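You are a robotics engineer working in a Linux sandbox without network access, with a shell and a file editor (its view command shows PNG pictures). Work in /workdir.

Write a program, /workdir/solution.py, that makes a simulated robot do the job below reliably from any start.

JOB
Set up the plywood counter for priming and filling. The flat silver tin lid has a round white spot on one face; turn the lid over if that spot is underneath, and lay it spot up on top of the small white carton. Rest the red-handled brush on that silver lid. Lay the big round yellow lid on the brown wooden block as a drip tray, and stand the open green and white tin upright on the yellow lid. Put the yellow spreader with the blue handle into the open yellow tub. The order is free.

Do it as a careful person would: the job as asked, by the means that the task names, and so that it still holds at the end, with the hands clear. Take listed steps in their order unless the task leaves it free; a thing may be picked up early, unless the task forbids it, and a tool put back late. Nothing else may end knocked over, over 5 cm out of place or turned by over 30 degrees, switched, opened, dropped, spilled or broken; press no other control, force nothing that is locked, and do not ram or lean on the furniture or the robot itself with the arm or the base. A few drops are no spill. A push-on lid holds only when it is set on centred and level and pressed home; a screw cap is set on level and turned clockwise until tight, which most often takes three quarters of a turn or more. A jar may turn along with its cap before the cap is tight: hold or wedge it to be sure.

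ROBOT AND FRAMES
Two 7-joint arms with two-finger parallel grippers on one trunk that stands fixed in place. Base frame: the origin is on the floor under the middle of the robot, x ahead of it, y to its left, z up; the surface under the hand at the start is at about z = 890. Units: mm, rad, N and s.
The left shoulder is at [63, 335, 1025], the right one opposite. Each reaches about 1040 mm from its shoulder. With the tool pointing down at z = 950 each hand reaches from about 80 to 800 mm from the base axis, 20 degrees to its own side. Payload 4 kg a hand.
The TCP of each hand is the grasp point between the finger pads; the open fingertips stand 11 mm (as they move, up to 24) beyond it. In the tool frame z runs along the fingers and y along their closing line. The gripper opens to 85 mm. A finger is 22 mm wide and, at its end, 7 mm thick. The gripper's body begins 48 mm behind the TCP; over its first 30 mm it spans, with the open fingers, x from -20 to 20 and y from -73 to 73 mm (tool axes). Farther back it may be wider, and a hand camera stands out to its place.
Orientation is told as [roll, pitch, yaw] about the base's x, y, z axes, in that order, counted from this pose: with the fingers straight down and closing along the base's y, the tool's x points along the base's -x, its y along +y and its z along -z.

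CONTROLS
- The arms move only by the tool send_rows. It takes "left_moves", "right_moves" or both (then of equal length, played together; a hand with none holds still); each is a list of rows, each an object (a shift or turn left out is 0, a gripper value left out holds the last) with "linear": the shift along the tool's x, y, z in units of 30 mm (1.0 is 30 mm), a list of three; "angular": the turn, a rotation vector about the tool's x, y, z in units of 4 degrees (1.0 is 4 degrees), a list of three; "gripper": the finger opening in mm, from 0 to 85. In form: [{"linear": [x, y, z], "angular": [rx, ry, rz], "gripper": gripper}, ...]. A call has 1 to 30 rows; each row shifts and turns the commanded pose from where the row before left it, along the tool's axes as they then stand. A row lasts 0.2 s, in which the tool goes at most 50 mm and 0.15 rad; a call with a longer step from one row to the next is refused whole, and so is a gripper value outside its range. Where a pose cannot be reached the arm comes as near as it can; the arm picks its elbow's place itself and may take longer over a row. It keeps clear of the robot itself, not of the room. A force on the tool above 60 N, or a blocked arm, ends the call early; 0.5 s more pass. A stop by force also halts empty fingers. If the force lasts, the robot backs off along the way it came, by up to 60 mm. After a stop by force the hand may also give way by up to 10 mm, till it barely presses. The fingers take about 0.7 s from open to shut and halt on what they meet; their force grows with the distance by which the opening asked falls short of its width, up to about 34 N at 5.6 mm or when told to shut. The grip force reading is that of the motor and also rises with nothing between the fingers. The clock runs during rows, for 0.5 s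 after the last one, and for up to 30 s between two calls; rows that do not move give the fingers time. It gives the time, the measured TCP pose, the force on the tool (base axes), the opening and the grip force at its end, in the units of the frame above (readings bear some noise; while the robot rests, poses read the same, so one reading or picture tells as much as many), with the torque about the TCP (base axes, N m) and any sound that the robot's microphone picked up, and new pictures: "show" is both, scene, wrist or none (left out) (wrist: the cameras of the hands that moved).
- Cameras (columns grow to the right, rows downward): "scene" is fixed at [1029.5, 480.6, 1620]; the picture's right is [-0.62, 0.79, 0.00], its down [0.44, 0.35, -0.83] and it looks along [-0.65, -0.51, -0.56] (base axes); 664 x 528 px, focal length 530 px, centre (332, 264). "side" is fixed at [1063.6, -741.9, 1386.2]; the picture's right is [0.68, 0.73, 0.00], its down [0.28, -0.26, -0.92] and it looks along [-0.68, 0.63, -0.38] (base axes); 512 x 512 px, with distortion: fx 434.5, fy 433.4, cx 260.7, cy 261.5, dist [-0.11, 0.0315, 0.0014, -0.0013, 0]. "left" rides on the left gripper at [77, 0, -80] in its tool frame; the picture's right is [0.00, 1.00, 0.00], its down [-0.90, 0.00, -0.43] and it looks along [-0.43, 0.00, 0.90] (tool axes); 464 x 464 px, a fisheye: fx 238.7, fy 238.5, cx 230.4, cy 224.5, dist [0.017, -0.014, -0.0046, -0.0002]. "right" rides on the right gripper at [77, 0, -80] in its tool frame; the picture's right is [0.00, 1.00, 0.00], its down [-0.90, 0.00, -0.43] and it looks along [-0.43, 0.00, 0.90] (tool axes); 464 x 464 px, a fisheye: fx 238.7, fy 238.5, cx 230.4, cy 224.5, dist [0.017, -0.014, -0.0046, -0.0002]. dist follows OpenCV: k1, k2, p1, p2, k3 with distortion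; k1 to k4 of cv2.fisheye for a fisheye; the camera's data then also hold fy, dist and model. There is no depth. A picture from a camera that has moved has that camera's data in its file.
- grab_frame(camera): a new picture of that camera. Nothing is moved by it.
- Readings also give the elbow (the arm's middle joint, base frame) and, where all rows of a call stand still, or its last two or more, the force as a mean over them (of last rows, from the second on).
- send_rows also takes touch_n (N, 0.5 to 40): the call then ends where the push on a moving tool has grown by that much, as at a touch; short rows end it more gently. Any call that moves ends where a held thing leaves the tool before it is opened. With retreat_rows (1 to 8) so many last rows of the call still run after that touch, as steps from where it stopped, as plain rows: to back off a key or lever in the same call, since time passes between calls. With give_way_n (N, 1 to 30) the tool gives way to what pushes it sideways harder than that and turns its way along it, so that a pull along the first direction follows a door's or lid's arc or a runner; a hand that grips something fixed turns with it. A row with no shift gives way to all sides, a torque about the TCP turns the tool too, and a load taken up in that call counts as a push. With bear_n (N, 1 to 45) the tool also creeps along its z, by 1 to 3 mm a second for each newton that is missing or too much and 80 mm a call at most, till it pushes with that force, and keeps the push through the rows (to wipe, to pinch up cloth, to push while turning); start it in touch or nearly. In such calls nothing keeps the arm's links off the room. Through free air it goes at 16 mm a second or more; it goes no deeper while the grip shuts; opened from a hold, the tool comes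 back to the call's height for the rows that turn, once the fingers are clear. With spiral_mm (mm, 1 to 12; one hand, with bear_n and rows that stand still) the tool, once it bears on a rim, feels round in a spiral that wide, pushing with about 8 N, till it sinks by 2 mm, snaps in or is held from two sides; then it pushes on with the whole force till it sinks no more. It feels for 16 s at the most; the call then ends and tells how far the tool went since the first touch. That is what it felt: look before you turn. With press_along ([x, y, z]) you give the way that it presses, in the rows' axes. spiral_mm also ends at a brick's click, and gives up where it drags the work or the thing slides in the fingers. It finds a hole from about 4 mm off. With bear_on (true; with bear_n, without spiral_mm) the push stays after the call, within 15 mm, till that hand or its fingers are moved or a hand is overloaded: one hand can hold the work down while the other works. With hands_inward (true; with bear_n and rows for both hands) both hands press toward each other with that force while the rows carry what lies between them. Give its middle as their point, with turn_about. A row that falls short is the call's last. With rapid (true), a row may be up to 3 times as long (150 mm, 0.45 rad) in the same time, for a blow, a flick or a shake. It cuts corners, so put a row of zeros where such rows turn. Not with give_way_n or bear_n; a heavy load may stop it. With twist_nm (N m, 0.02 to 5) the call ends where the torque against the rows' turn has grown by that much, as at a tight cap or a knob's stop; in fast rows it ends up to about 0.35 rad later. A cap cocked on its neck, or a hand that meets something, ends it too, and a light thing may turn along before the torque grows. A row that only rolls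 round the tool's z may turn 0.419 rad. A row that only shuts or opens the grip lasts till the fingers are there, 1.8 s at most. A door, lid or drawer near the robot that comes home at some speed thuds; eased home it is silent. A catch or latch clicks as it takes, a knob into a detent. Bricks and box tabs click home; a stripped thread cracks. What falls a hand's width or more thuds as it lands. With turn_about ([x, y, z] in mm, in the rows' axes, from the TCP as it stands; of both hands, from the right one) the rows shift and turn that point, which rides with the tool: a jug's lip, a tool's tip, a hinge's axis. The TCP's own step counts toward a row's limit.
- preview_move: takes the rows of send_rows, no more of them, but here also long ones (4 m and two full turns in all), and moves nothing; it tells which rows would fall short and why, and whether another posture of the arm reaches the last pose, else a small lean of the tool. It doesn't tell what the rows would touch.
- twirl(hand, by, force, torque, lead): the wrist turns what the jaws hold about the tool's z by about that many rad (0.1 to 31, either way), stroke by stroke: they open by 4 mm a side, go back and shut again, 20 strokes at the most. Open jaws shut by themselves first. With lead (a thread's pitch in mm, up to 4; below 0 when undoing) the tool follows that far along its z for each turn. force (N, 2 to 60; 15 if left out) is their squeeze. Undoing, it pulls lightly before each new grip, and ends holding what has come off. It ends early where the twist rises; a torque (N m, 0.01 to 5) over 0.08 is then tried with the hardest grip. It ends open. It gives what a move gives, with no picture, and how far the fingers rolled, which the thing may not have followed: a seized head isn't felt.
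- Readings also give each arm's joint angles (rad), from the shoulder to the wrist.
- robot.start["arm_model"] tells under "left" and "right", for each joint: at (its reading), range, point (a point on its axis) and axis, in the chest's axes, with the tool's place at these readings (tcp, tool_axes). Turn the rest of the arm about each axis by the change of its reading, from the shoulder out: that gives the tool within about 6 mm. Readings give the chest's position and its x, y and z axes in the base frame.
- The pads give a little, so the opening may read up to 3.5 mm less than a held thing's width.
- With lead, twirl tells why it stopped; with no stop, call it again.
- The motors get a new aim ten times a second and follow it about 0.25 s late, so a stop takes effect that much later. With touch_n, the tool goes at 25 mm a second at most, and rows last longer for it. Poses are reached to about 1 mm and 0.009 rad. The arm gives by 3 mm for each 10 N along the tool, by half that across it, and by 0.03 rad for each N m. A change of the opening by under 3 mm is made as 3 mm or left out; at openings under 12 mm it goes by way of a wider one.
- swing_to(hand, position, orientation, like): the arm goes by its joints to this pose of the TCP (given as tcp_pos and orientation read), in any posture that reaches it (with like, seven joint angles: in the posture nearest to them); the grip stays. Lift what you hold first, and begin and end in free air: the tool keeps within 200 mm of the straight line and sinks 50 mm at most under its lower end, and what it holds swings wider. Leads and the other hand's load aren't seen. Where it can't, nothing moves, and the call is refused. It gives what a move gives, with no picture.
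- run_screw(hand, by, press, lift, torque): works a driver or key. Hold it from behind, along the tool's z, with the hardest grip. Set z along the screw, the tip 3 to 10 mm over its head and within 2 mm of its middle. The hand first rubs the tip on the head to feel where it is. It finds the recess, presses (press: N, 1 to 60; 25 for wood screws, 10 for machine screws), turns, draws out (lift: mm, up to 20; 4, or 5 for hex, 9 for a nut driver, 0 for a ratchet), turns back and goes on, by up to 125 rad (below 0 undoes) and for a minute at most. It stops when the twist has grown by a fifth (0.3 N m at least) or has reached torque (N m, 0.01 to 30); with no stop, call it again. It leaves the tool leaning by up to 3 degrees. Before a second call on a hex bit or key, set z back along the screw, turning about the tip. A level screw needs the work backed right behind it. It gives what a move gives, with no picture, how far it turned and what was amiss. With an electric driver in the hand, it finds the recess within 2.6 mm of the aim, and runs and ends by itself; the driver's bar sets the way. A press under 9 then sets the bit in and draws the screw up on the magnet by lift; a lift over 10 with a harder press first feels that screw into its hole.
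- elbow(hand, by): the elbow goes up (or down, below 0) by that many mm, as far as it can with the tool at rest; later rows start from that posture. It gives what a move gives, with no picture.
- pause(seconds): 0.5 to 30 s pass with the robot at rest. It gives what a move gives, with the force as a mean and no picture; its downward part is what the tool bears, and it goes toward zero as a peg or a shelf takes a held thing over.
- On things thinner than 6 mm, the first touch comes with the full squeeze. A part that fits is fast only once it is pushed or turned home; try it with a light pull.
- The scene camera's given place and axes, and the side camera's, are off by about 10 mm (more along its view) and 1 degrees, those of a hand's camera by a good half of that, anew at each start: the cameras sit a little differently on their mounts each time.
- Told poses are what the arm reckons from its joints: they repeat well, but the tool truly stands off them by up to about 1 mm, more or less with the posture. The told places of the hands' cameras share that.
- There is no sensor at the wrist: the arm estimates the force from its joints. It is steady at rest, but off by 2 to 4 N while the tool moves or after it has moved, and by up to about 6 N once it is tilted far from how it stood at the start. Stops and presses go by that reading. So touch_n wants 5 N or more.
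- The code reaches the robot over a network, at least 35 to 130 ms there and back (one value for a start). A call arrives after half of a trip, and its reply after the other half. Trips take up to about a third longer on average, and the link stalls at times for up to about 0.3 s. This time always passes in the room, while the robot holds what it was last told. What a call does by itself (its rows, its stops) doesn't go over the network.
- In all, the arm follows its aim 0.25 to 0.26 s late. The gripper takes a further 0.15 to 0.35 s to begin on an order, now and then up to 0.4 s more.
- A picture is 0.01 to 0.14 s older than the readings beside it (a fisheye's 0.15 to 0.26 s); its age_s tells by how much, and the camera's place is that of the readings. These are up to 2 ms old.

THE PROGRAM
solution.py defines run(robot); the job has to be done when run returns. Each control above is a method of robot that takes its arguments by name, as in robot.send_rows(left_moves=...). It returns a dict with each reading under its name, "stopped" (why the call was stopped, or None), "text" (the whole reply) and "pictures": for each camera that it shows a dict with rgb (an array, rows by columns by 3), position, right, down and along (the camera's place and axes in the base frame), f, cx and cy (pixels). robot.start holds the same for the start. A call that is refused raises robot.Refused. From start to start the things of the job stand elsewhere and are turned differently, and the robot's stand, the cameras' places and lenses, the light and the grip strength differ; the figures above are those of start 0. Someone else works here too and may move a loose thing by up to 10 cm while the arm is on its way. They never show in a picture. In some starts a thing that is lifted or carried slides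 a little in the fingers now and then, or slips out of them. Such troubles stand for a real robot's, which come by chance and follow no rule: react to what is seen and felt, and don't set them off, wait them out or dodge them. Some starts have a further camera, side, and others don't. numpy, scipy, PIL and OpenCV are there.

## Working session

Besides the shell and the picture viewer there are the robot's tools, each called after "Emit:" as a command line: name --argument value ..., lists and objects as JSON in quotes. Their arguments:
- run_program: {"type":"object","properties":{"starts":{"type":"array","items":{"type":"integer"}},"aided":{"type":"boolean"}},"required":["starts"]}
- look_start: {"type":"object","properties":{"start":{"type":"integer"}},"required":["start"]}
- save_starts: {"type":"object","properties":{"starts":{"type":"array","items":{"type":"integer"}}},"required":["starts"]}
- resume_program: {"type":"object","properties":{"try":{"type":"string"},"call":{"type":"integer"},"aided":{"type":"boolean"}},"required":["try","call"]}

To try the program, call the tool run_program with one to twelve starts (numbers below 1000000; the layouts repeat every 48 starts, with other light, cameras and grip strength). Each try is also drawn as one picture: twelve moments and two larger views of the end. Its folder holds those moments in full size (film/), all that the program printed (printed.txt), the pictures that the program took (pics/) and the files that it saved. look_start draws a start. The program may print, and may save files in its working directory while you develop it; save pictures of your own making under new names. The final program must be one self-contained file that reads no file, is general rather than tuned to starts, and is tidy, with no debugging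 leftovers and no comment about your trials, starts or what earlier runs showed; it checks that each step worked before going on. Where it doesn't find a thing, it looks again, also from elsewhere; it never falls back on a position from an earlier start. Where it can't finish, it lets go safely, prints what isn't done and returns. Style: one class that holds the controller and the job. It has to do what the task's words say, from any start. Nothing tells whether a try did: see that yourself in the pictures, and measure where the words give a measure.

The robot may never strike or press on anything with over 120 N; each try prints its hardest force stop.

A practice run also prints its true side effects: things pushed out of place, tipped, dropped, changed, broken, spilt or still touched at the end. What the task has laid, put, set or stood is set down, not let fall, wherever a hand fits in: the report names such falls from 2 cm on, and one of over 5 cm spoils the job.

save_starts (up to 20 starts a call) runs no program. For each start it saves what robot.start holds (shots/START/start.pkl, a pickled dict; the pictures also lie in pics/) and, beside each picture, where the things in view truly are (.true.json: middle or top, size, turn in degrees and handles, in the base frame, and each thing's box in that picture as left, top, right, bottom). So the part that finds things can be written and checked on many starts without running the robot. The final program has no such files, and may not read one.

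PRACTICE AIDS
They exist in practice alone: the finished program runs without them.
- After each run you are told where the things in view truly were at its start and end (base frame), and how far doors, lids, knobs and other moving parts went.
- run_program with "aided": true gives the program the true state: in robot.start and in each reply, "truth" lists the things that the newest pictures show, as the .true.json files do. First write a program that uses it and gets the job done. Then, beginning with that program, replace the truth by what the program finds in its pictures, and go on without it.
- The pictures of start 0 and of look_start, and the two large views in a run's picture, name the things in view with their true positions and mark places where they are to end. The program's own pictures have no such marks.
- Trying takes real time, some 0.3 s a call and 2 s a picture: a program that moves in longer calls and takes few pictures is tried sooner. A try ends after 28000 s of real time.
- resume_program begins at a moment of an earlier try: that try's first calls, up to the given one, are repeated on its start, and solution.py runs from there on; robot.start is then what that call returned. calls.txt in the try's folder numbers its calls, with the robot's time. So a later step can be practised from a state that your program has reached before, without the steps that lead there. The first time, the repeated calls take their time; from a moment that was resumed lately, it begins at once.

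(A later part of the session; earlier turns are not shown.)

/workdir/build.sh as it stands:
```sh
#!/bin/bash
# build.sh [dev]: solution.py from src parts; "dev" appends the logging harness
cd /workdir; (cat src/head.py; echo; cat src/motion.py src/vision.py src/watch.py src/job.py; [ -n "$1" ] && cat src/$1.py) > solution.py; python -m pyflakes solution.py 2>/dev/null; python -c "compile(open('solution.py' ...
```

```bash
cd /workdir; cat chk.py; python chk.py 046 514:767,113 420:732,133 421:785,252 423:489,360 428:480,287 429:467,234 430:385,145 431:485,122; grep -c REFUSED runs/046_*/log.txt
```

```text
"""chk.py start:x,y ... (in run 0NN): top-down crops of the carton's top from the nearest hand-camera pictures; works without rec.pkl"""
import sys,glob,json,cv2,numpy as np
from off import M,sheet
from types import SimpleNamespace
run=sys.argv[1]; ims=[]
j=M.CounterJob.__new__(M.CounterJob); j.mounts={'c':np.eye(4)}
for a in sys.argv[2:]:
    s,xy=a.split(':'); c=np.array([*map(float,xy.split(',')),1009]); L=[]
    for f in sorted(glob.glob('runs/%s_start%s/pics/*.json'%(run,s))):
        p=json.load(open(f)); v=SimpleNamespace(camera='c',frame=j.pose(p['position'],np.column_stack([p[k] for k in ('right','down','along')])),focal=np.array([p['f'],p.get('fy',p['f'])]),centre=np.array([p['cx'],p['cy']]),dist=np.array(p.get('dist',np.zeros(5))),fisheye=p.get('model')=='fisheye')
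        q=j.project(v,c[None])[0]; d=np.linalg.norm(v.frame[:3,3]-c); n=int(f.split('/')[-1][:3])
        if v.fisheye and np.linalg.norm(q-v.centre)<200 and q[1]<330: L.append((n,d,f,v))
    near=sorted(sorted([l for l in L if l[1]<330],key=lambda l:l[1])[:6],key=lambda l:l[0])[-4:]
    while len(near)<4: near.append(near[-1])
    for n,d,f,v in near:
        g=np.stack(np.mgrid[-110:110:1.4,-110:110:1.4],-1); P=c+np.dstack([g,np.zeros(g.shape[:2])])
        im=cv2.remap(cv2.imread(f[:-4]+'png'),j.project(v,P).astype(np.float32),None,cv2.INTER_LINEAR)
        cv2.putText(im,'%s #%d'%(s,n),(2,12),0,.45,(0,255,0)); ims.append(im)
sheet(ims,8)
runs/046_start420/log.txt:0
runs/046_start421/log.txt:0
runs/046_start423/log.txt:0
runs/046_start428/log.txt:0
runs/046_start429/log.txt:0
runs/046_start430/log.txt:0
runs/046_start431/log.txt:0
runs/046_start514/log.txt:0
```

View /workdir/v/a.png

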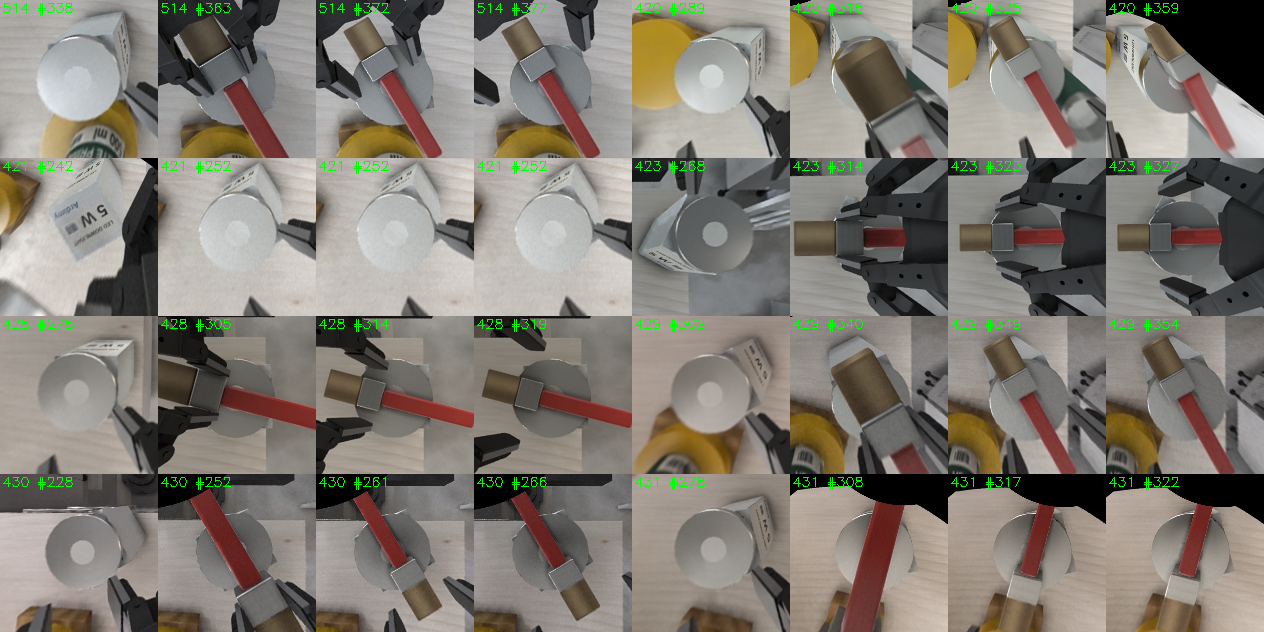

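```bash
cd /workdir && ./build.sh && awk 'length>100' solution.py; grep -n "pickle\|open(\|truth\|TODO" solution.py; md5sum solution.py; tail -5 solution.py
```

```text
1591 solution.py
5196dc92d09e4d75fefe0b5192bc8b93  solution.py
                      + "".join(f" The {thing} was not found on the counter." for thing in missing))


def run(robot):
    CounterJob(robot).work()
```

Emit:
run_program --starts '[533,534,538,544,548,551,554,566,528,529,530,531]'

```text
start 533: the program ran to its end; ended at 470 s after 280 calls; force stops 0; side effects: none; picture: runs/047_start533/film.png
truly, at the start (base frame, mm): primer tin lid middle [549.0, 642.0, 4.0], turned 180.0 degrees; downlight box middle [547.0, 331.0, 945.0], turned 180.0 degrees; filler tub lid middle [460.0, -50.0, 906.0], turned -90.0 degrees; oak worktop offcut middle [827.0, 66.0, 903.0], turned -129.0 degrees; primer tin middle [691.0, 348.0, 925.0], turned 150.0 degrees; plastic spreader middle [814.0, -206.0, 898.0], turned -124.0 degrees; yellow filler tub middle [576.0, -375.0, 979.0], turned -175.0 degrees; paint brush middle [477.0, -227.0, 896.0], turned 3.0 degrees
truly, at the end (base frame, mm): primer tin lid middle [549.0, 642.0, 4.0], turned 180.0 degrees; downlight box middle [547.0, 331.0, 945.0], turned 180.0 degrees; filler tub lid middle [834.0, 69.0, 933.0], turned -111.0 degrees; oak worktop offcut middle [827.0, 66.0, 903.0], turned -129.0 degrees; primer tin middle [829.0, 69.0, 973.0], turned 169.0 degrees; yellow filler tub middle [576.0, -375.0, 979.0], turned -175.0 degrees; paint brush middle [477.0, -227.0, 896.0], turned 3.0 degrees
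truly, parts that move: peninsula top drawer slides from 0 (shut) to 410 (open) mm: 0 at the start, 0 to 0 on the way, 0 at the end
Not done: the silver lid is not in its place at the carton. The silver lid was not found on the counter.
Not done: the brush is not in its place at the silver lid. The silver lid was not found on the counter.

start 534: the program ran to its end; ended at 481 s after 314 calls; force stops 0; side effects: none; picture: runs/047_start534/film.png
truly, at the start (base frame, mm): primer tin lid middle [130.0, 269.0, 7.0], turned 169.0 degrees; downlight box middle [465.0, 160.0, 945.0], turned -119.0 degrees; filler tub lid middle [460.0, -50.0, 906.0], turned -90.0 degrees; oak worktop offcut middle [861.0, 74.0, 903.0], turned 11.0 degrees; primer tin middle [527.0, 333.0, 925.0], turned 168.0 degrees; plastic spreader middle [807.0, -246.0, 898.0], turned 142.0 degrees; yellow filler tub middle [586.0, -292.0, 979.0], turned 88.0 degrees; paint brush middle [418.0, -382.0, 896.0], turned 88.0 degrees
truly, at the end (base frame, mm): primer tin lid middle [130.0, 269.0, 7.0], turned 169.0 degrees; downlight box middle [465.0, 160.0, 945.0], turned -119.0 degrees; filler tub lid middle [867.0, 65.0, 933.0], turned -75.0 degrees; oak worktop offcut middle [861.0, 74.0, 903.0], turned 11.0 degrees; primer tin middle [854.0, 88.0, 973.0], turned -139.0 degrees; yellow filler tub middle [586.0, -292.0, 979.0], turned 88.0 degrees; paint brush middle [418.0, -382.0, 896.0], turned 88.0 degrees
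truly, parts that move: peninsula top drawer slides from 0 (shut) to 410 (open) mm: 0 at the start, 0 to 0 on the way, 0 at the end
Not done: the silver lid is not in its place at the carton. The silver lid was not found on the counter.
Not done: the brush is not in its place at the silver lid. The silver lid was not found on the counter.

start 538: the program ran to its end; ended at 438 s after 297 calls; force stops 0; side effects: none; picture: runs/047_start538/film.png
truly, at the start (base frame, mm): primer tin lid middle [198.0, 245.0, 7.0], turned -70.0 degrees; downlight box middle [502.0, 317.0, 945.0], turned -74.0 degrees; filler tub lid middle [510.0, -50.0, 906.0], turned -90.0 degrees; oak worktop offcut middle [796.0, 97.0, 903.0], turned -71.0 degrees; primer tin middle [828.0, 302.0, 925.0], turned 98.0 degrees; plastic spreader middle [818.0, -140.0, 898.0], turned 170.0 degrees; yellow filler tub middle [718.0, -368.0, 979.0], turned -142.0 degrees; paint brush middle [493.0, -389.0, 896.0], turned 51.0 degrees
truly, at the end (base frame, mm): primer tin lid middle [198.0, 245.0, 7.0], turned -70.0 degrees; downlight box middle [502.0, 317.0, 945.0], turned -74.0 degrees; filler tub lid middle [801.0, 101.0, 933.0], turned -90.0 degrees; oak worktop offcut middle [796.0, 97.0, 903.0], turned -71.0 degrees; primer tin middle [799.0, 101.0, 973.0], turned 86.0 degrees; yellow filler tub middle [718.0, -368.0, 979.0], turned -142.0 degrees; paint brush middle [493.0, -389.0, 896.0], turned 51.0 degrees
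truly, parts that move: peninsula top drawer slides from 0 (shut) to 410 (open) mm: 0 at the start, 0 to 0 on the way, 0 at the end; peninsula middle drawer slides from 0 (shut) to 410 (open) mm: 0 at the start, 0 to 0 on the way, 0 at the end
Not done: the silver lid is not in its place at the carton. The silver lid was not found on the counter.
Not done: the brush is not in its place at the silver lid. The silver lid was not found on the counter.

start 544: the program ran to its end; ended at 415 s after 252 calls; force stops 0; side effects: none; picture: runs/047_start544/film.png
truly, at the start (base frame, mm): primer tin lid middle [62.0, 210.0, 50.0], turned -60.0 degrees; downlight box middle [456.0, 80.0, 945.0], turned -121.0 degrees; filler tub lid middle [460.0, -100.0, 906.0], turned -90.0 degrees; oak worktop offcut middle [768.0, 12.0, 903.0], turned 19.0 degrees; primer tin middle [556.0, 286.0, 925.0], turned -135.0 degrees; plastic spreader middle [722.0, -219.0, 898.0], turned -5.0 degrees; yellow filler tub middle [668.0, -402.0, 979.0], turned 70.0 degrees; paint brush middle [410.0, -373.0, 896.0], turned -55.0 degrees
truly, at the end (base frame, mm): primer tin lid middle [62.0, 210.0, 50.0], turned -60.0 degrees; downlight box middle [456.0, 80.0, 945.0], turned -121.0 degrees; filler tub lid middle [772.0, 11.0, 933.0], turned -75.0 degrees; oak worktop offcut middle [768.0, 12.0, 903.0], turned 19.0 degrees; primer tin middle [773.0, 11.0, 973.0], turned -162.0 degrees; yellow filler tub middle [668.0, -402.0, 979.0], turned 70.0 degrees; paint brush middle [410.0, -373.0, 896.0], turned -55.0 degrees
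truly, parts that move: peninsula top drawer slides from 0 (shut) to 410 (open) mm: 0 at the start, 0 to 0 on the way, 0 at the end
Not done: the silver lid is not in its place at the carton. The silver lid was not found on the counter.
Not done: the brush is not in its place at the silver lid. The silver lid was not found on the counter.

start 548: the program ran to its end; ended at 446 s after 287 calls; force stops 0; side effects: none; picture: runs/047_start548/film.png
truly, at the start (base frame, mm): primer tin lid middle [223.0, 217.0, 7.0], turned -136.0 degrees; downlight box middle [425.0, 165.0, 945.0], turned -101.0 degrees; filler tub lid middle [460.0, -100.0, 906.0], turned -90.0 degrees; oak worktop offcut middle [792.0, -62.0, 903.0], turned 90.0 degrees; primer tin middle [797.0, 302.0, 925.0], turned -160.0 degrees; plastic spreader middle [834.0, -225.0, 898.0], turned -175.0 degrees; yellow filler tub middle [770.0, -402.0, 979.0], turned 87.0 degrees; paint brush middle [443.0, -438.0, 896.0], turned 167.0 degrees
truly, at the end (base frame, mm): primer tin lid middle [223.0, 217.0, 7.0], turned -136.0 degrees; downlight box middle [425.0, 165.0, 945.0], turned -101.0 degrees; filler tub lid middle [803.0, -59.0, 933.0], turned -90.0 degrees; oak worktop offcut middle [792.0, -62.0, 903.0], turned 90.0 degrees; primer tin middle [787.0, -57.0, 973.0], turned -139.0 degrees; yellow filler tub middle [770.0, -402.0, 979.0], turned 87.0 degrees; paint brush middle [443.0, -438.0, 896.0], turned 167.0 degrees
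truly, parts that move: peninsula top drawer slides from 0 (shut) to 410 (open) mm: 0 at the start, 0 to 0 on the way, 0 at the end
Not done: the silver lid is not in its place at the carton. The silver lid was not found on the counter.
Not done: the brush is not in its place at the silver lid. The silver lid was not found on the counter.

start 551: the program ran to its end; ended at 410 s after 252 calls; force stops 0; side effects: none; picture: runs/047_start551/film.png
truly, at the start (base frame, mm): primer tin lid middle [413.0, 566.0, 4.0], turned -170.0 degrees; downlight box middle [466.0, 268.0, 945.0], turned -170.0 degrees; filler tub lid middle [460.0, -100.0, 906.0], turned -90.0 degrees; oak worktop offcut middle [729.0, 9.0, 903.0], turned 106.0 degrees; primer tin middle [908.0, 318.0, 925.0], turned -91.0 degrees; plastic spreader middle [705.0, -195.0, 898.0], turned -148.0 degrees; yellow filler tub middle [650.0, -391.0, 979.0], turned 13.0 degrees; paint brush middle [385.0, -321.0, 896.0], turned -110.0 degrees
truly, at the end (base frame, mm): primer tin lid middle [413.0, 566.0, 4.0], turned -170.0 degrees; downlight box middle [466.0, 268.0, 945.0], turned -170.0 degrees; filler tub lid middle [733.0, 16.0, 933.0], turned -99.0 degrees; oak worktop offcut middle [729.0, 9.0, 903.0], turned 106.0 degrees; primer tin middle [729.0, 13.0, 973.0], turned -119.0 degrees; yellow filler tub middle [650.0, -391.0, 979.0], turned 13.0 degrees; paint brush middle [385.0, -321.0, 896.0], turned -110.0 degrees
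truly, parts that move: peninsula top drawer slides from 0 (shut) to 410 (open) mm: 0 at the start, 0 to 0 on the way, 0 at the end; peninsula middle drawer slides from 0 (shut) to 410 (open) mm: 0 at the start, 0 to 0 on the way, 0 at the end
Not done: the silver lid is not in its place at the carton. The silver lid was not found on the counter.
Not done: the brush is not in its place at the silver lid. The silver lid was not found on the counter.

start 554: the program ran to its end; ended at 400 s after 252 calls; force stops 0; side effects: none; picture: runs/047_start554/film.png
truly, at the start (base frame, mm): primer tin lid middle [140.0, 370.0, 6.0], turned -115.0 degrees; downlight box middle [423.0, 240.0, 945.0], turned -115.0 degrees; filler tub lid middle [460.0, -100.0, 906.0], turned -90.0 degrees; oak worktop offcut middle [750.0, 24.0, 903.0], turned -9.0 degrees; primer tin middle [801.0, 249.0, 925.0], turned 125.0 degrees; plastic spreader middle [735.0, -214.0, 898.0], turned -107.0 degrees; yellow filler tub middle [610.0, -428.0, 979.0], turned -90.0 degrees; paint brush middle [511.0, -298.0, 896.0], turned 0.0 degrees
truly, at the end (base frame, mm): primer tin lid middle [140.0, 370.0, 6.0], turned -115.0 degrees; downlight box middle [423.0, 240.0, 945.0], turned -115.0 degrees; filler tub lid middle [757.0, 24.0, 933.0], turned -87.0 degrees; oak worktop offcut middle [750.0, 24.0, 903.0], turned -9.0 degrees; primer tin middle [746.0, 46.0, 973.0], turned 117.0 degrees; yellow filler tub middle [610.0, -428.0, 979.0], turned -90.0 degrees; paint brush middle [511.0, -298.0, 896.0], turned 0.0 degrees
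truly, parts that move: peninsula top drawer slides from 0 (shut) to 410 (open) mm: 0 at the start, 0 to 0 on the way, 0 at the end
Not done: the silver lid is not in its place at the carton. The silver lid was not found on the counter.
Not done: the brush is not in its place at the silver lid. The silver lid was not found on the counter.

start 566: the program ran to its end; ended at 474 s after 280 calls; force stops 0; side effects: none; picture: runs/047_start566/film.png
truly, at the start (base frame, mm): primer tin lid middle [383.0, 625.0, 4.0], turned -170.0 degrees; downlight box middle [436.0, 318.0, 945.0], turned -170.0 degrees; filler tub lid middle [460.0, -50.0, 906.0], turned -90.0 degrees; oak worktop offcut middle [738.0, 30.0, 903.0], turned -111.0 degrees; primer tin middle [623.0, 343.0, 925.0], turned 152.0 degrees; plastic spreader middle [813.0, -285.0, 898.0], turned 137.0 degrees; yellow filler tub middle [610.0, -378.0, 979.0], turned -90.0 degrees; paint brush middle [414.0, -336.0, 896.0], turned 100.0 degrees
truly, at the end (base frame, mm): primer tin lid middle [383.0, 625.0, 4.0], turned -170.0 degrees; downlight box middle [436.0, 318.0, 945.0], turned -170.0 degrees; filler tub lid middle [747.0, 30.0, 933.0], turned -113.0 degrees; oak worktop offcut middle [738.0, 30.0, 903.0], turned -111.0 degrees; primer tin middle [740.0, 30.0, 973.0], turned 169.0 degrees; yellow filler tub middle [610.0, -378.0, 979.0], turned -90.0 degrees; paint brush middle [414.0, -336.0, 896.0], turned 100.0 degrees
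truly, parts that move: peninsula top drawer slides from 0 (shut) to 410 (open) mm: 0 at the start, 0 to 0 on the way, 0 at the end
Not done: the silver lid is not in its place at the carton. The silver lid was not found on the counter.
Not done: the brush is not in its place at the silver lid. The silver lid was not found on the counter.

start 528: the program ran to its end; ended at 649 s after 424 calls; force stops 0; side effects: none; picture: runs/047_start528/film.png
truly, at the start (base frame, mm): primer tin lid middle [360.0, 173.0, 894.0], turned -12.0 degrees; downlight box middle [390.0, 318.0, 945.0], turned -12.0 degrees; filler tub lid middle [310.0, -100.0, 906.0], turned -90.0 degrees; oak worktop offcut middle [579.0, -48.0, 903.0], turned 100.0 degrees; primer tin middle [628.0, 254.0, 925.0], turned -137.0 degrees; plastic spreader middle [673.0, -356.0, 898.0], turned 177.0 degrees; yellow filler tub middle [457.0, -387.0, 979.0], turned -75.0 degrees; paint brush middle [282.0, -430.0, 896.0], turned 101.0 degrees
truly, at the end (base frame, mm): primer tin lid middle [387.0, 321.0, 1004.0], turned -151.0 degrees; downlight box middle [390.0, 322.0, 945.0], turned -11.0 degrees; filler tub lid middle [589.0, -48.0, 933.0], turned -96.0 degrees; oak worktop offcut middle [579.0, -48.0, 903.0], turned 100.0 degrees; primer tin middle [586.0, -48.0, 973.0], turned -69.0 degrees; yellow filler tub middle [457.0, -387.0, 979.0], turned -75.0 degrees; paint brush middle [388.0, 313.0, 1015.0], turned 105.0 degrees
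truly, parts that move: peninsula top drawer slides from 0 (shut) to 410 (open) mm: 0 at the start, 0 to 0 on the way, 0 at the end
The tin has slipped while it was carried.

start 529: the program ran to its end; ended at 557 s after 370 calls; force stops 0; side effects: none; picture: runs/047_start529/film.png
truly, at the start (base frame, mm): primer tin lid middle [532.0, 98.0, 894.0], turned 25.0 degrees; downlight box middle [474.0, 219.0, 945.0], turned 25.0 degrees; filler tub lid middle [410.0, -100.0, 906.0], turned -90.0 degrees; oak worktop offcut middle [791.0, -7.0, 903.0], turned -151.0 degrees; primer tin middle [808.0, 249.0, 925.0], turned 179.0 degrees; plastic spreader middle [717.0, -209.0, 898.0], turned 5.0 degrees; yellow filler tub middle [750.0, -433.0, 979.0], turned -26.0 degrees; paint brush middle [488.0, -402.0, 896.0], turned 3.0 degrees
truly, at the end (base frame, mm): primer tin lid middle [475.0, 204.0, 1004.0], turned 178.0 degrees; downlight box middle [475.0, 217.0, 945.0], turned 25.0 degrees; filler tub lid middle [806.0, -2.0, 933.0], turned -74.0 degrees; oak worktop offcut middle [791.0, -7.0, 903.0], turned -151.0 degrees; primer tin middle [784.0, -1.0, 973.0], turned 145.0 degrees; yellow filler tub middle [750.0, -433.0, 979.0], turned -26.0 degrees; paint brush middle [471.0, 199.0, 1015.0], turned 60.0 degrees
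truly, parts that move: peninsula top drawer slides from 0 (shut) to 410 (open) mm: 0 at the start, 0 to 0 on the way, 0 at the end
The brush has slipped while it was carried.

start 530: the program ran to its end; ended at 573 s after 375 calls; force stops 0; side effects: none; picture: runs/047_start530/film.png
truly, at the start (base frame, mm): primer tin lid middle [539.0, 226.0, 894.0], turned 59.0 degrees; downlight box middle [425.0, 296.0, 945.0], turned 58.0 degrees; filler tub lid middle [460.0, -50.0, 906.0], turned -90.0 degrees; oak worktop offcut middle [732.0, 55.0, 903.0], turned -174.0 degrees; primer tin middle [808.0, 265.0, 925.0], turned -140.0 degrees; plastic spreader middle [749.0, -144.0, 898.0], turned -162.0 degrees; yellow filler tub middle [723.0, -341.0, 979.0], turned -99.0 degrees; paint brush middle [454.0, -378.0, 896.0], turned 105.0 degrees
truly, at the end (base frame, mm): primer tin lid middle [429.0, 288.0, 1004.0], turned 163.0 degrees; downlight box middle [425.0, 296.0, 945.0], turned 59.0 degrees; filler tub lid middle [748.0, 55.0, 934.0], turned -90.0 degrees; oak worktop offcut middle [732.0, 55.0, 903.0], turned -174.0 degrees; primer tin middle [741.0, 55.0, 973.0], turned -146.0 degrees; yellow filler tub middle [723.0, -341.0, 979.0], turned -99.0 degrees; paint brush middle [429.0, 290.0, 1015.0], turned -149.0 degrees
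truly, parts that move: peninsula top drawer slides from 0 (shut) to 410 (open) mm: 0 at the start, 0 to 0 on the way, 0 at the end
The silver lid has slipped while it was carried.

start 531: the program ran to its end; ended at 418 s after 276 calls; force stops 0; side effects: none; picture: runs/047_start531/film.png
truly, at the start (base frame, mm): primer tin lid middle [623.0, 229.0, 894.0], turned 77.0 degrees; downlight box middle [496.0, 234.0, 945.0], turned 82.0 degrees; filler tub lid middle [410.0, -50.0, 906.0], turned -90.0 degrees; oak worktop offcut middle [742.0, 121.0, 903.0], turned 131.0 degrees; primer tin middle [812.0, 356.0, 925.0], turned 87.0 degrees; plastic spreader middle [676.0, -122.0, 898.0], turned 115.0 degrees; yellow filler tub middle [697.0, -366.0, 979.0], turned -75.0 degrees; paint brush middle [517.0, -287.0, 896.0], turned 87.0 degrees
truly, at the end (base frame, mm): primer tin lid middle [496.0, 229.0, 1004.0], turned 138.0 degrees; downlight box middle [496.0, 235.0, 945.0], turned 82.0 degrees; filler tub lid middle [750.0, 127.0, 933.0], turned -69.0 degrees; oak worktop offcut middle [742.0, 121.0, 903.0], turned 131.0 degrees; primer tin middle [745.0, 125.0, 973.0], turned 69.0 degrees; yellow filler tub middle [697.0, -366.0, 979.0], turned -75.0 degrees; paint brush middle [501.0, 232.0, 1015.0], turned -165.0 degrees
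truly, parts that move: peninsula top drawer slides from 0 (shut) to 410 (open) mm: 0 at the start, 0 to 0 on the way, 0 at the end
```

```bash
cd /workdir; python chk.py 047 528:387,321 529:475,204 530:429,288 531:496,229
```

```text
(no output)
```

View /workdir/v/a.png

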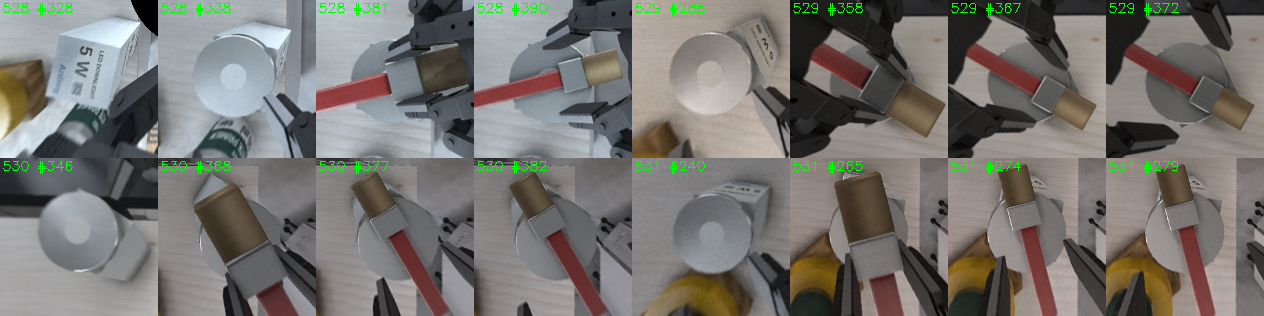

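View /workdir/runs/047_start528/film.png

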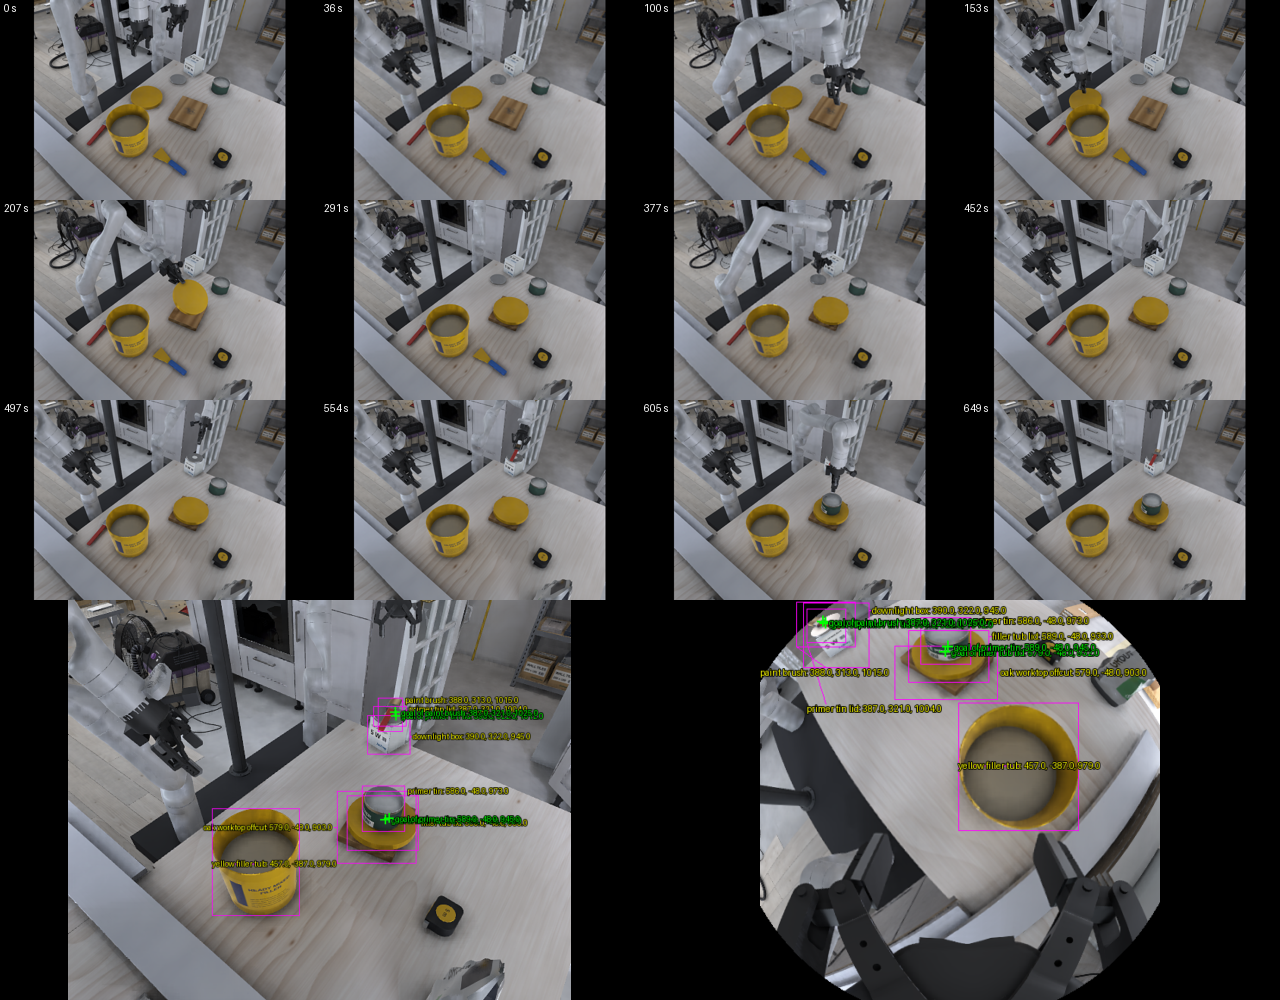

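Emit:
run_program --starts '[532,535,536,537,539,540,541,542,543,545,547,550]'

```text
start 532: the program ran to its end; ended at 643 s after 422 calls; force stops 0; side effects: none; picture: runs/048_start532/film.png
truly, at the start (base frame, mm): primer tin lid middle [368.0, 94.0, 905.0], turned -35.0 degrees; downlight box middle [444.0, 204.0, 945.0], turned -34.0 degrees; filler tub lid middle [360.0, -51.0, 907.0], turned -90.0 degrees; oak worktop offcut middle [730.0, 60.0, 903.0], turned -2.0 degrees; primer tin middle [827.0, 287.0, 925.0], turned 31.0 degrees; plastic spreader middle [688.0, -133.0, 898.0], turned 27.0 degrees; yellow filler tub middle [568.0, -346.0, 979.0], turned -119.0 degrees; paint brush middle [324.0, -385.0, 896.0], turned 42.0 degrees
truly, at the end (base frame, mm): primer tin lid middle [440.0, 199.0, 1004.0], turned -149.0 degrees; downlight box middle [445.0, 204.0, 945.0], turned -33.0 degrees; filler tub lid middle [737.0, 65.0, 933.0], turned -74.0 degrees; oak worktop offcut middle [730.0, 60.0, 903.0], turned -2.0 degrees; primer tin middle [724.0, 82.0, 973.0], turned -20.0 degrees; yellow filler tub middle [568.0, -346.0, 979.0], turned -119.0 degrees; paint brush middle [451.0, 193.0, 1015.0], turned 150.0 degrees
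The brush has slipped while it was carried.

start 535: the program ran to its end; ended at 527 s after 355 calls; force stops 0; side effects: none; picture: runs/048_start535/film.png
truly, at the start (base frame, mm): primer tin lid middle [515.0, 203.0, 894.0], turned 19.0 degrees; downlight box middle [471.0, 329.0, 945.0], turned 19.0 degrees; filler tub lid middle [510.0, -50.0, 906.0], turned -90.0 degrees; oak worktop offcut middle [790.0, 6.0, 903.0], turned -93.0 degrees; primer tin middle [804.0, 353.0, 925.0], turned -164.0 degrees; plastic spreader middle [712.0, -170.0, 898.0], turned 0.0 degrees; yellow filler tub middle [706.0, -347.0, 979.0], turned -52.0 degrees; paint brush middle [452.0, -352.0, 896.0], turned 137.0 degrees
truly, at the end (base frame, mm): primer tin lid middle [471.0, 340.0, 1004.0], turned 72.0 degrees; downlight box middle [471.0, 329.0, 945.0], turned 19.0 degrees; filler tub lid middle [802.0, 6.0, 933.0], turned -92.0 degrees; oak worktop offcut middle [790.0, 6.0, 903.0], turned -93.0 degrees; primer tin middle [798.0, 5.0, 973.0], turned 143.0 degrees; yellow filler tub middle [706.0, -347.0, 979.0], turned -52.0 degrees; paint brush middle [473.0, 349.0, 1015.0], turned -105.0 degrees
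truly, parts that move: peninsula top drawer slides from 0 (shut) to 410 (open) mm: 0 at the start, 0 to 0 on the way, 0 at the end; peninsula middle drawer slides from 0 (shut) to 410 (open) mm: 0 at the start, 0 to 0 on the way, 0 at the end
The tin was missed or has slipped while it was lifted.

start 536: the program ran to its end; ended at 476 s after 326 calls; force stops 0; side effects: none; picture: runs/048_start536/film.png
truly, at the start (base frame, mm): primer tin lid middle [867.0, 148.0, 894.0], turned 92.0 degrees; downlight box middle [733.0, 144.0, 945.0], turned 92.0 degrees; filler tub lid middle [410.0, -100.0, 906.0], turned -90.0 degrees; oak worktop offcut middle [777.0, -13.0, 903.0], turned 4.0 degrees; primer tin middle [645.0, 318.0, 925.0], turned 105.0 degrees; plastic spreader middle [660.0, -184.0, 898.0], turned 12.0 degrees; yellow filler tub middle [603.0, -377.0, 979.0], turned 8.0 degrees; paint brush middle [374.0, -419.0, 896.0], turned 56.0 degrees
truly, at the end (base frame, mm): primer tin lid middle [736.0, 143.0, 1004.0], turned 140.0 degrees; downlight box middle [732.0, 147.0, 945.0], turned 93.0 degrees; filler tub lid middle [788.0, -14.0, 933.0], turned -78.0 degrees; oak worktop offcut middle [777.0, -13.0, 903.0], turned 4.0 degrees; primer tin middle [766.0, 9.0, 973.0], turned 80.0 degrees; yellow filler tub middle [603.0, -377.0, 979.0], turned 8.0 degrees; paint brush middle [739.0, 136.0, 1015.0], turned 105.0 degrees
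truly, parts that move: peninsula top drawer slides from 0 (shut) to 410 (open) mm: 0 at the start, 0 to 0 on the way, 0 at the end

start 537: the program ran to its end; ended at 591 s after 364 calls; force stops 0; side effects: none; picture: runs/048_start537/film.png
truly, at the start (base frame, mm): primer tin lid middle [553.0, 262.0, 916.0], turned 115.0 degrees; downlight box middle [461.0, 221.0, 945.0], turned 114.0 degrees; filler tub lid middle [410.0, -100.0, 906.0], turned -90.0 degrees; oak worktop offcut middle [730.0, 130.0, 903.0], turned -28.0 degrees; primer tin middle [639.0, 319.0, 925.0], turned -8.0 degrees; plastic spreader middle [797.0, -292.0, 898.0], turned 152.0 degrees; yellow filler tub middle [581.0, -334.0, 979.0], turned -105.0 degrees; paint brush middle [378.0, -309.0, 896.0], turned 58.0 degrees
truly, at the end (base frame, mm): primer tin lid middle [457.0, 214.0, 1004.0], turned 95.0 degrees; downlight box middle [459.0, 221.0, 945.0], turned 114.0 degrees; filler tub lid middle [734.0, 131.0, 933.0], turned -36.0 degrees; oak worktop offcut middle [730.0, 130.0, 903.0], turned -28.0 degrees; primer tin middle [734.0, 130.0, 973.0], turned 26.0 degrees; yellow filler tub middle [581.0, -334.0, 979.0], turned -105.0 degrees; paint brush middle [462.0, 216.0, 1015.0], turned -165.0 degrees
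truly, parts that move: peninsula top drawer slides from 0 (shut) to 410 (open) mm: 0 at the start, 0 to 0 on the way, 0 at the end; peninsula middle drawer slides from 0 (shut) to 410 (open) mm: 0 at the start, 0 to 0 on the way, 0 at the end

start 539: the program ran to its end; ended at 607 s after 400 calls; force stops 0; side effects: none; picture: runs/048_start539/film.png
truly, at the start (base frame, mm): primer tin lid middle [390.0, 309.0, 894.0], turned -70.0 degrees; downlight box middle [513.0, 355.0, 945.0], turned -70.0 degrees; filler tub lid middle [460.0, -50.0, 906.0], turned -90.0 degrees; oak worktop offcut middle [692.0, -20.0, 903.0], turned -2.0 degrees; primer tin middle [667.0, 352.0, 925.0], turned 18.0 degrees; plastic spreader middle [867.0, -207.0, 898.0], turned 155.0 degrees; yellow filler tub middle [624.0, -322.0, 979.0], turned 15.0 degrees; paint brush middle [415.0, -320.0, 896.0], turned -115.0 degrees
truly, at the end (base frame, mm): primer tin lid middle [512.0, 368.0, 1004.0], turned -179.0 degrees; downlight box middle [513.0, 355.0, 945.0], turned -70.0 degrees; filler tub lid middle [701.0, -21.0, 934.0], turned -92.0 degrees; oak worktop offcut middle [692.0, -20.0, 903.0], turned -2.0 degrees; primer tin middle [697.0, -21.0, 973.0], turned -29.0 degrees; yellow filler tub middle [624.0, -322.0, 979.0], turned 15.0 degrees; paint brush middle [507.0, 376.0, 1015.0], turned -61.0 degrees
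truly, parts that move: peninsula top drawer slides from 0 (shut) to 410 (open) mm: 0 at the start, 0 to 0 on the way, 0 at the end; peninsula middle drawer slides from 0 (shut) to 410 (open) mm: 0 at the start, 0 to 0 on the way, 0 at the end
The spreader was missed or has slipped while it was lifted.

start 540: the program ran to its end; ended at 474 s after 314 calls; force stops 0; side effects: none; picture: runs/048_start540/film.png
truly, at the start (base frame, mm): primer tin lid middle [541.0, 335.0, 894.0], turned 138.0 degrees; downlight box middle [451.0, 236.0, 945.0], turned 138.0 degrees; filler tub lid middle [460.0, -50.0, 906.0], turned -90.0 degrees; oak worktop offcut middle [721.0, 119.0, 903.0], turned -51.0 degrees; primer tin middle [941.0, 326.0, 925.0], turned -118.0 degrees; plastic spreader middle [731.0, -151.0, 898.0], turned -77.0 degrees; yellow filler tub middle [635.0, -356.0, 979.0], turned -96.0 degrees; paint brush middle [437.0, -265.0, 896.0], turned 57.0 degrees
truly, at the end (base frame, mm): primer tin lid middle [451.0, 231.0, 1004.0], turned 68.0 degrees; downlight box middle [451.0, 236.0, 945.0], turned 138.0 degrees; filler tub lid middle [740.0, 123.0, 933.0], turned -43.0 degrees; oak worktop offcut middle [721.0, 119.0, 903.0], turned -51.0 degrees; primer tin middle [721.0, 119.0, 973.0], turned -144.0 degrees; yellow filler tub middle [635.0, -356.0, 979.0], turned -96.0 degrees; paint brush middle [455.0, 233.0, 1015.0], turned -165.0 degrees
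truly, parts that move: peninsula top drawer slides from 0 (shut) to 410 (open) mm: 0 at the start, 0 to 0 on the way, 0 at the end; peninsula middle drawer slides from 0 (shut) to 410 (open) mm: 0 at the start, 0 to 0 on the way, 0 at the end
The spreader was missed or has slipped while it was lifted.

start 541: the program ran to its end; ended at 563 s after 370 calls; force stops 0; side effects: none; picture: runs/048_start541/film.png
truly, at the start (base frame, mm): primer tin lid middle [794.0, -40.0, 894.0], turned 112.0 degrees; downlight box middle [668.0, -1.0, 945.0], turned 83.0 degrees; filler tub lid middle [460.0, -50.0, 906.0], turned -90.0 degrees; oak worktop offcut middle [889.0, 79.0, 903.0], turned -25.0 degrees; primer tin middle [758.0, 302.0, 925.0], turned -62.0 degrees; plastic spreader middle [806.0, -295.0, 898.0], turned 8.0 degrees; yellow filler tub middle [610.0, -378.0, 979.0], turned -90.0 degrees; paint brush middle [426.0, -313.0, 896.0], turned -77.0 degrees
truly, at the end (base frame, mm): primer tin lid middle [667.0, -8.0, 1004.0], turned 166.0 degrees; downlight box middle [669.0, 0.0, 945.0], turned 83.0 degrees; filler tub lid middle [895.0, 75.0, 933.0], turned -76.0 degrees; oak worktop offcut middle [889.0, 79.0, 903.0], turned -25.0 degrees; primer tin middle [884.0, 94.0, 973.0], turned -65.0 degrees; yellow filler tub middle [610.0, -378.0, 979.0], turned -90.0 degrees; paint brush middle [656.0, -2.0, 1015.0], turned -15.0 degrees
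truly, parts that move: peninsula top drawer slides from 0 (shut) to 410 (open) mm: 0 at the start, 0 to 0 on the way, 0 at the end; peninsula middle drawer slides from 0 (shut) to 410 (open) mm: 0 at the start, 0 to 0 on the way, 0 at the end

start 542: the program ran to its end; ended at 430 s after 289 calls; force stops 0; side effects: none; picture: runs/048_start542/film.png
truly, at the start (base frame, mm): primer tin lid middle [536.0, 314.0, 894.0], turned 131.0 degrees; downlight box middle [435.0, 226.0, 945.0], turned 131.0 degrees; filler tub lid middle [410.0, -100.0, 906.0], turned -90.0 degrees; oak worktop offcut middle [816.0, 17.0, 903.0], turned 47.0 degrees; primer tin middle [726.0, 237.0, 925.0], turned -42.0 degrees; plastic spreader middle [615.0, -95.0, 898.0], turned -91.0 degrees; yellow filler tub middle [678.0, -333.0, 979.0], turned 150.0 degrees; paint brush middle [364.0, -323.0, 896.0], turned 72.0 degrees
truly, at the end (base frame, mm): primer tin lid middle [413.0, 261.0, 1004.0], turned 74.0 degrees; downlight box middle [407.0, 269.0, 945.0], turned 132.0 degrees; filler tub lid middle [827.0, 18.0, 933.0], turned -65.0 degrees; oak worktop offcut middle [816.0, 17.0, 903.0], turned 47.0 degrees; primer tin middle [805.0, 18.0, 973.0], turned -67.0 degrees; yellow filler tub middle [678.0, -333.0, 979.0], turned 150.0 degrees; paint brush middle [415.0, 263.0, 1015.0], turned -151.0 degrees
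truly, parts that move: peninsula top drawer slides from 0 (shut) to 410 (open) mm: 0 at the start, 0 to 0 on the way, 0 at the end; peninsula middle drawer slides from 0 (shut) to 410 (open) mm: 0 at the start, 0 to 0 on the way, 0 at the end

start 543: the program ran to its end; ended at 562 s after 368 calls; force stops 0; side effects: none; picture: runs/048_start543/film.png
truly, at the start (base frame, mm): primer tin lid middle [634.0, 189.0, 894.0], turned -142.0 degrees; downlight box middle [717.0, 84.0, 945.0], turned -142.0 degrees; filler tub lid middle [510.0, -50.0, 906.0], turned -90.0 degrees; oak worktop offcut middle [984.0, 121.0, 903.0], turned -5.0 degrees; primer tin middle [841.0, 344.0, 925.0], turned 52.0 degrees; plastic spreader middle [930.0, -84.0, 898.0], turned -100.0 degrees; yellow filler tub middle [731.0, -366.0, 979.0], turned 97.0 degrees; paint brush middle [494.0, -330.0, 896.0], turned -117.0 degrees
truly, at the end (base frame, mm): primer tin lid middle [716.0, 80.0, 1004.0], turned 6.0 degrees; downlight box middle [715.0, 87.0, 945.0], turned -141.0 degrees; filler tub lid middle [982.0, 114.0, 934.0], turned -118.0 degrees; oak worktop offcut middle [984.0, 121.0, 903.0], turned -5.0 degrees; primer tin middle [952.0, 119.0, 973.0], turned -2.0 degrees; yellow filler tub middle [731.0, -366.0, 979.0], turned 97.0 degrees; paint brush middle [725.0, 83.0, 1015.0], turned -150.0 degrees
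truly, parts that move: peninsula top drawer slides from 0 (shut) to 410 (open) mm: 0 at the start, 0 to 0 on the way, 0 at the end; peninsula middle drawer slides from 0 (shut) to 410 (open) mm: 0 at the start, 0 to 0 on the way, 0 at the end

start 545: the program ran to its end; ended at 480 s after 329 calls; force stops 0; side effects: none; picture: runs/048_start545/film.png
truly, at the start (base frame, mm): primer tin lid middle [238.0, 244.0, 894.0], turned -178.0 degrees; downlight box middle [242.0, 110.0, 945.0], turned -178.0 degrees; filler tub lid middle [310.0, -100.0, 906.0], turned -90.0 degrees; oak worktop offcut middle [664.0, -11.0, 903.0], turned 8.0 degrees; primer tin middle [729.0, 295.0, 925.0], turned -65.0 degrees; plastic spreader middle [710.0, -323.0, 898.0], turned -87.0 degrees; yellow filler tub middle [542.0, -426.0, 979.0], turned -73.0 degrees; paint brush middle [320.0, -320.0, 896.0], turned -114.0 degrees
truly, at the end (base frame, mm): primer tin lid middle [239.0, 101.0, 1004.0], turned -30.0 degrees; downlight box middle [242.0, 109.0, 945.0], turned -178.0 degrees; filler tub lid middle [664.0, -21.0, 933.0], turned -104.0 degrees; oak worktop offcut middle [664.0, -11.0, 903.0], turned 8.0 degrees; primer tin middle [666.0, -17.0, 973.0], turned -81.0 degrees; yellow filler tub middle [542.0, -426.0, 979.0], turned -73.0 degrees; paint brush middle [242.0, 102.0, 1015.0], turned -165.0 degrees
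truly, parts that move: peninsula top drawer slides from 0 (shut) to 410 (open) mm: 0 at the start, 0 to 0 on the way, 0 at the end

start 547: the program ran to its end; ended at 399 s after 280 calls; force stops 0; side effects: none; picture: runs/048_start547/film.png
truly, at the start (base frame, mm): primer tin lid middle [417.0, 55.0, 894.0], turned -23.0 degrees; downlight box middle [469.0, 178.0, 945.0], turned -23.0 degrees; filler tub lid middle [410.0, -100.0, 907.0], turned -90.0 degrees; oak worktop offcut middle [832.0, -20.0, 903.0], turned -6.0 degrees; primer tin middle [753.0, 187.0, 925.0], turned 114.0 degrees; plastic spreader middle [813.0, -353.0, 898.0], turned -36.0 degrees; yellow filler tub middle [567.0, -391.0, 979.0], turned -61.0 degrees; paint brush middle [339.0, -373.0, 896.0], turned 87.0 degrees
truly, at the end (base frame, mm): primer tin lid middle [477.0, 182.0, 1004.0], turned 13.0 degrees; downlight box middle [470.0, 178.0, 945.0], turned -23.0 degrees; filler tub lid middle [838.0, -20.0, 933.0], turned -87.0 degrees; oak worktop offcut middle [832.0, -20.0, 903.0], turned -6.0 degrees; primer tin middle [835.0, -19.0, 973.0], turned 84.0 degrees; yellow filler tub middle [567.0, -391.0, 979.0], turned -61.0 degrees; paint brush middle [483.0, 175.0, 1015.0], turned 135.0 degrees
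truly, parts that move: peninsula top drawer slides from 0 (shut) to 410 (open) mm: 0 at the start, 0 to 0 on the way, 0 at the end; peninsula middle drawer slides from 0 (shut) to 410 (open) mm: 0 at the start, 0 to 0 on the way, 0 at the end

start 550: the program ran to its end; ended at 721 s after 455 calls; force stops 0; side effects: none; picture: runs/048_start550/film.png
truly, at the start (base frame, mm): primer tin lid middle [433.0, 397.0, 894.0], turned -115.0 degrees; downlight box middle [552.0, 343.0, 945.0], turned -114.0 degrees; filler tub lid middle [460.0, -50.0, 906.0], turned -90.0 degrees; oak worktop offcut middle [822.0, 90.0, 903.0], turned -7.0 degrees; primer tin middle [862.0, 280.0, 925.0], turned 7.0 degrees; plastic spreader middle [776.0, -181.0, 898.0], turned -117.0 degrees; yellow filler tub middle [551.0, -342.0, 979.0], turned -88.0 degrees; paint brush middle [384.0, -284.0, 896.0], turned -69.0 degrees
truly, at the end (base frame, mm): primer tin lid middle [554.0, 353.0, 1004.0], turned -151.0 degrees; downlight box middle [553.0, 344.0, 945.0], turned -114.0 degrees; filler tub lid middle [834.0, 89.0, 933.0], turned -112.0 degrees; oak worktop offcut middle [822.0, 90.0, 903.0], turned -7.0 degrees; primer tin middle [830.0, 90.0, 973.0], turned -11.0 degrees; yellow filler tub middle [551.0, -342.0, 979.0], turned -88.0 degrees; paint brush middle [546.0, 357.0, 1015.0], turned -15.0 degrees
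truly, parts that move: peninsula top drawer slides from 0 (shut) to 410 (open) mm: 0 at the start, 0 to 0 on the way, 0 at the end
The spreader was missed or has slipped while it was lifted.
The silver lid has slipped while it was carried.
```

```bash
cd /workdir; python chk.py 048 532:440,199 535:471,340 536:736,143 537:457,214 539:512,368 540:451,231 541:667,-8 542:413,261 543:716,80 545:239,101 547:477,182 550:554,353; cp v/a.png v/b.png; cat seq.py
```

```text
"""seq.py rundir cam x,y,z half [from]: crops of one fixed camera over time"""
import sys,glob,json,cv2,numpy as np
from off import M,sheet
from types import SimpleNamespace
j=M.CounterJob.__new__(M.CounterJob); j.mounts={'c':np.eye(4)}; ims=[]
for a in sys.argv[1:]:
  d,cam,c,half,lo,hi=a.split(':'); c=np.array(list(map(float,c.split(','))))
  for f in sorted(glob.glob('runs/%s/pics/*%s.json'%(d,cam))):
    n=int(f.split('/')[-1][:3])
    if not int(lo)<=n<=int(hi): continue
    p=json.load(open(f)); v=SimpleNamespace(camera='c',frame=j.pose(p['position'],np.column_stack([p[k] for k in ('right','down','along')])),focal=np.array([p['f'],p.get('fy',p['f'])]),centre=np.array([p['cx'],p['cy']]),dist=np.array(p.get('dist',np.zeros(5))),fisheye=p.get('model')=='fisheye')
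    x,y=(j.project(v,c[None])[0]+300).astype(int); h=int(float(half)*p['f']/np.linalg.norm(v.frame[:3,3]-c))
    im=cv2.resize(np.pad(cv2.imread(f[:-4]+'png'),((300,300),(300,300),(0,0)))[y-h:y+h,x-h:x+h],(210,210),interpolation=cv2.INTER_CUBIC)
    cv2.drawMarker(im,(105,105),(0,0,255),0,12); cv2.putText(im,'%s #%d'%(d[-3:],n),(2,12),0,.45,(0,255,0)); ims.append(im)
sheet(ims,6)
```

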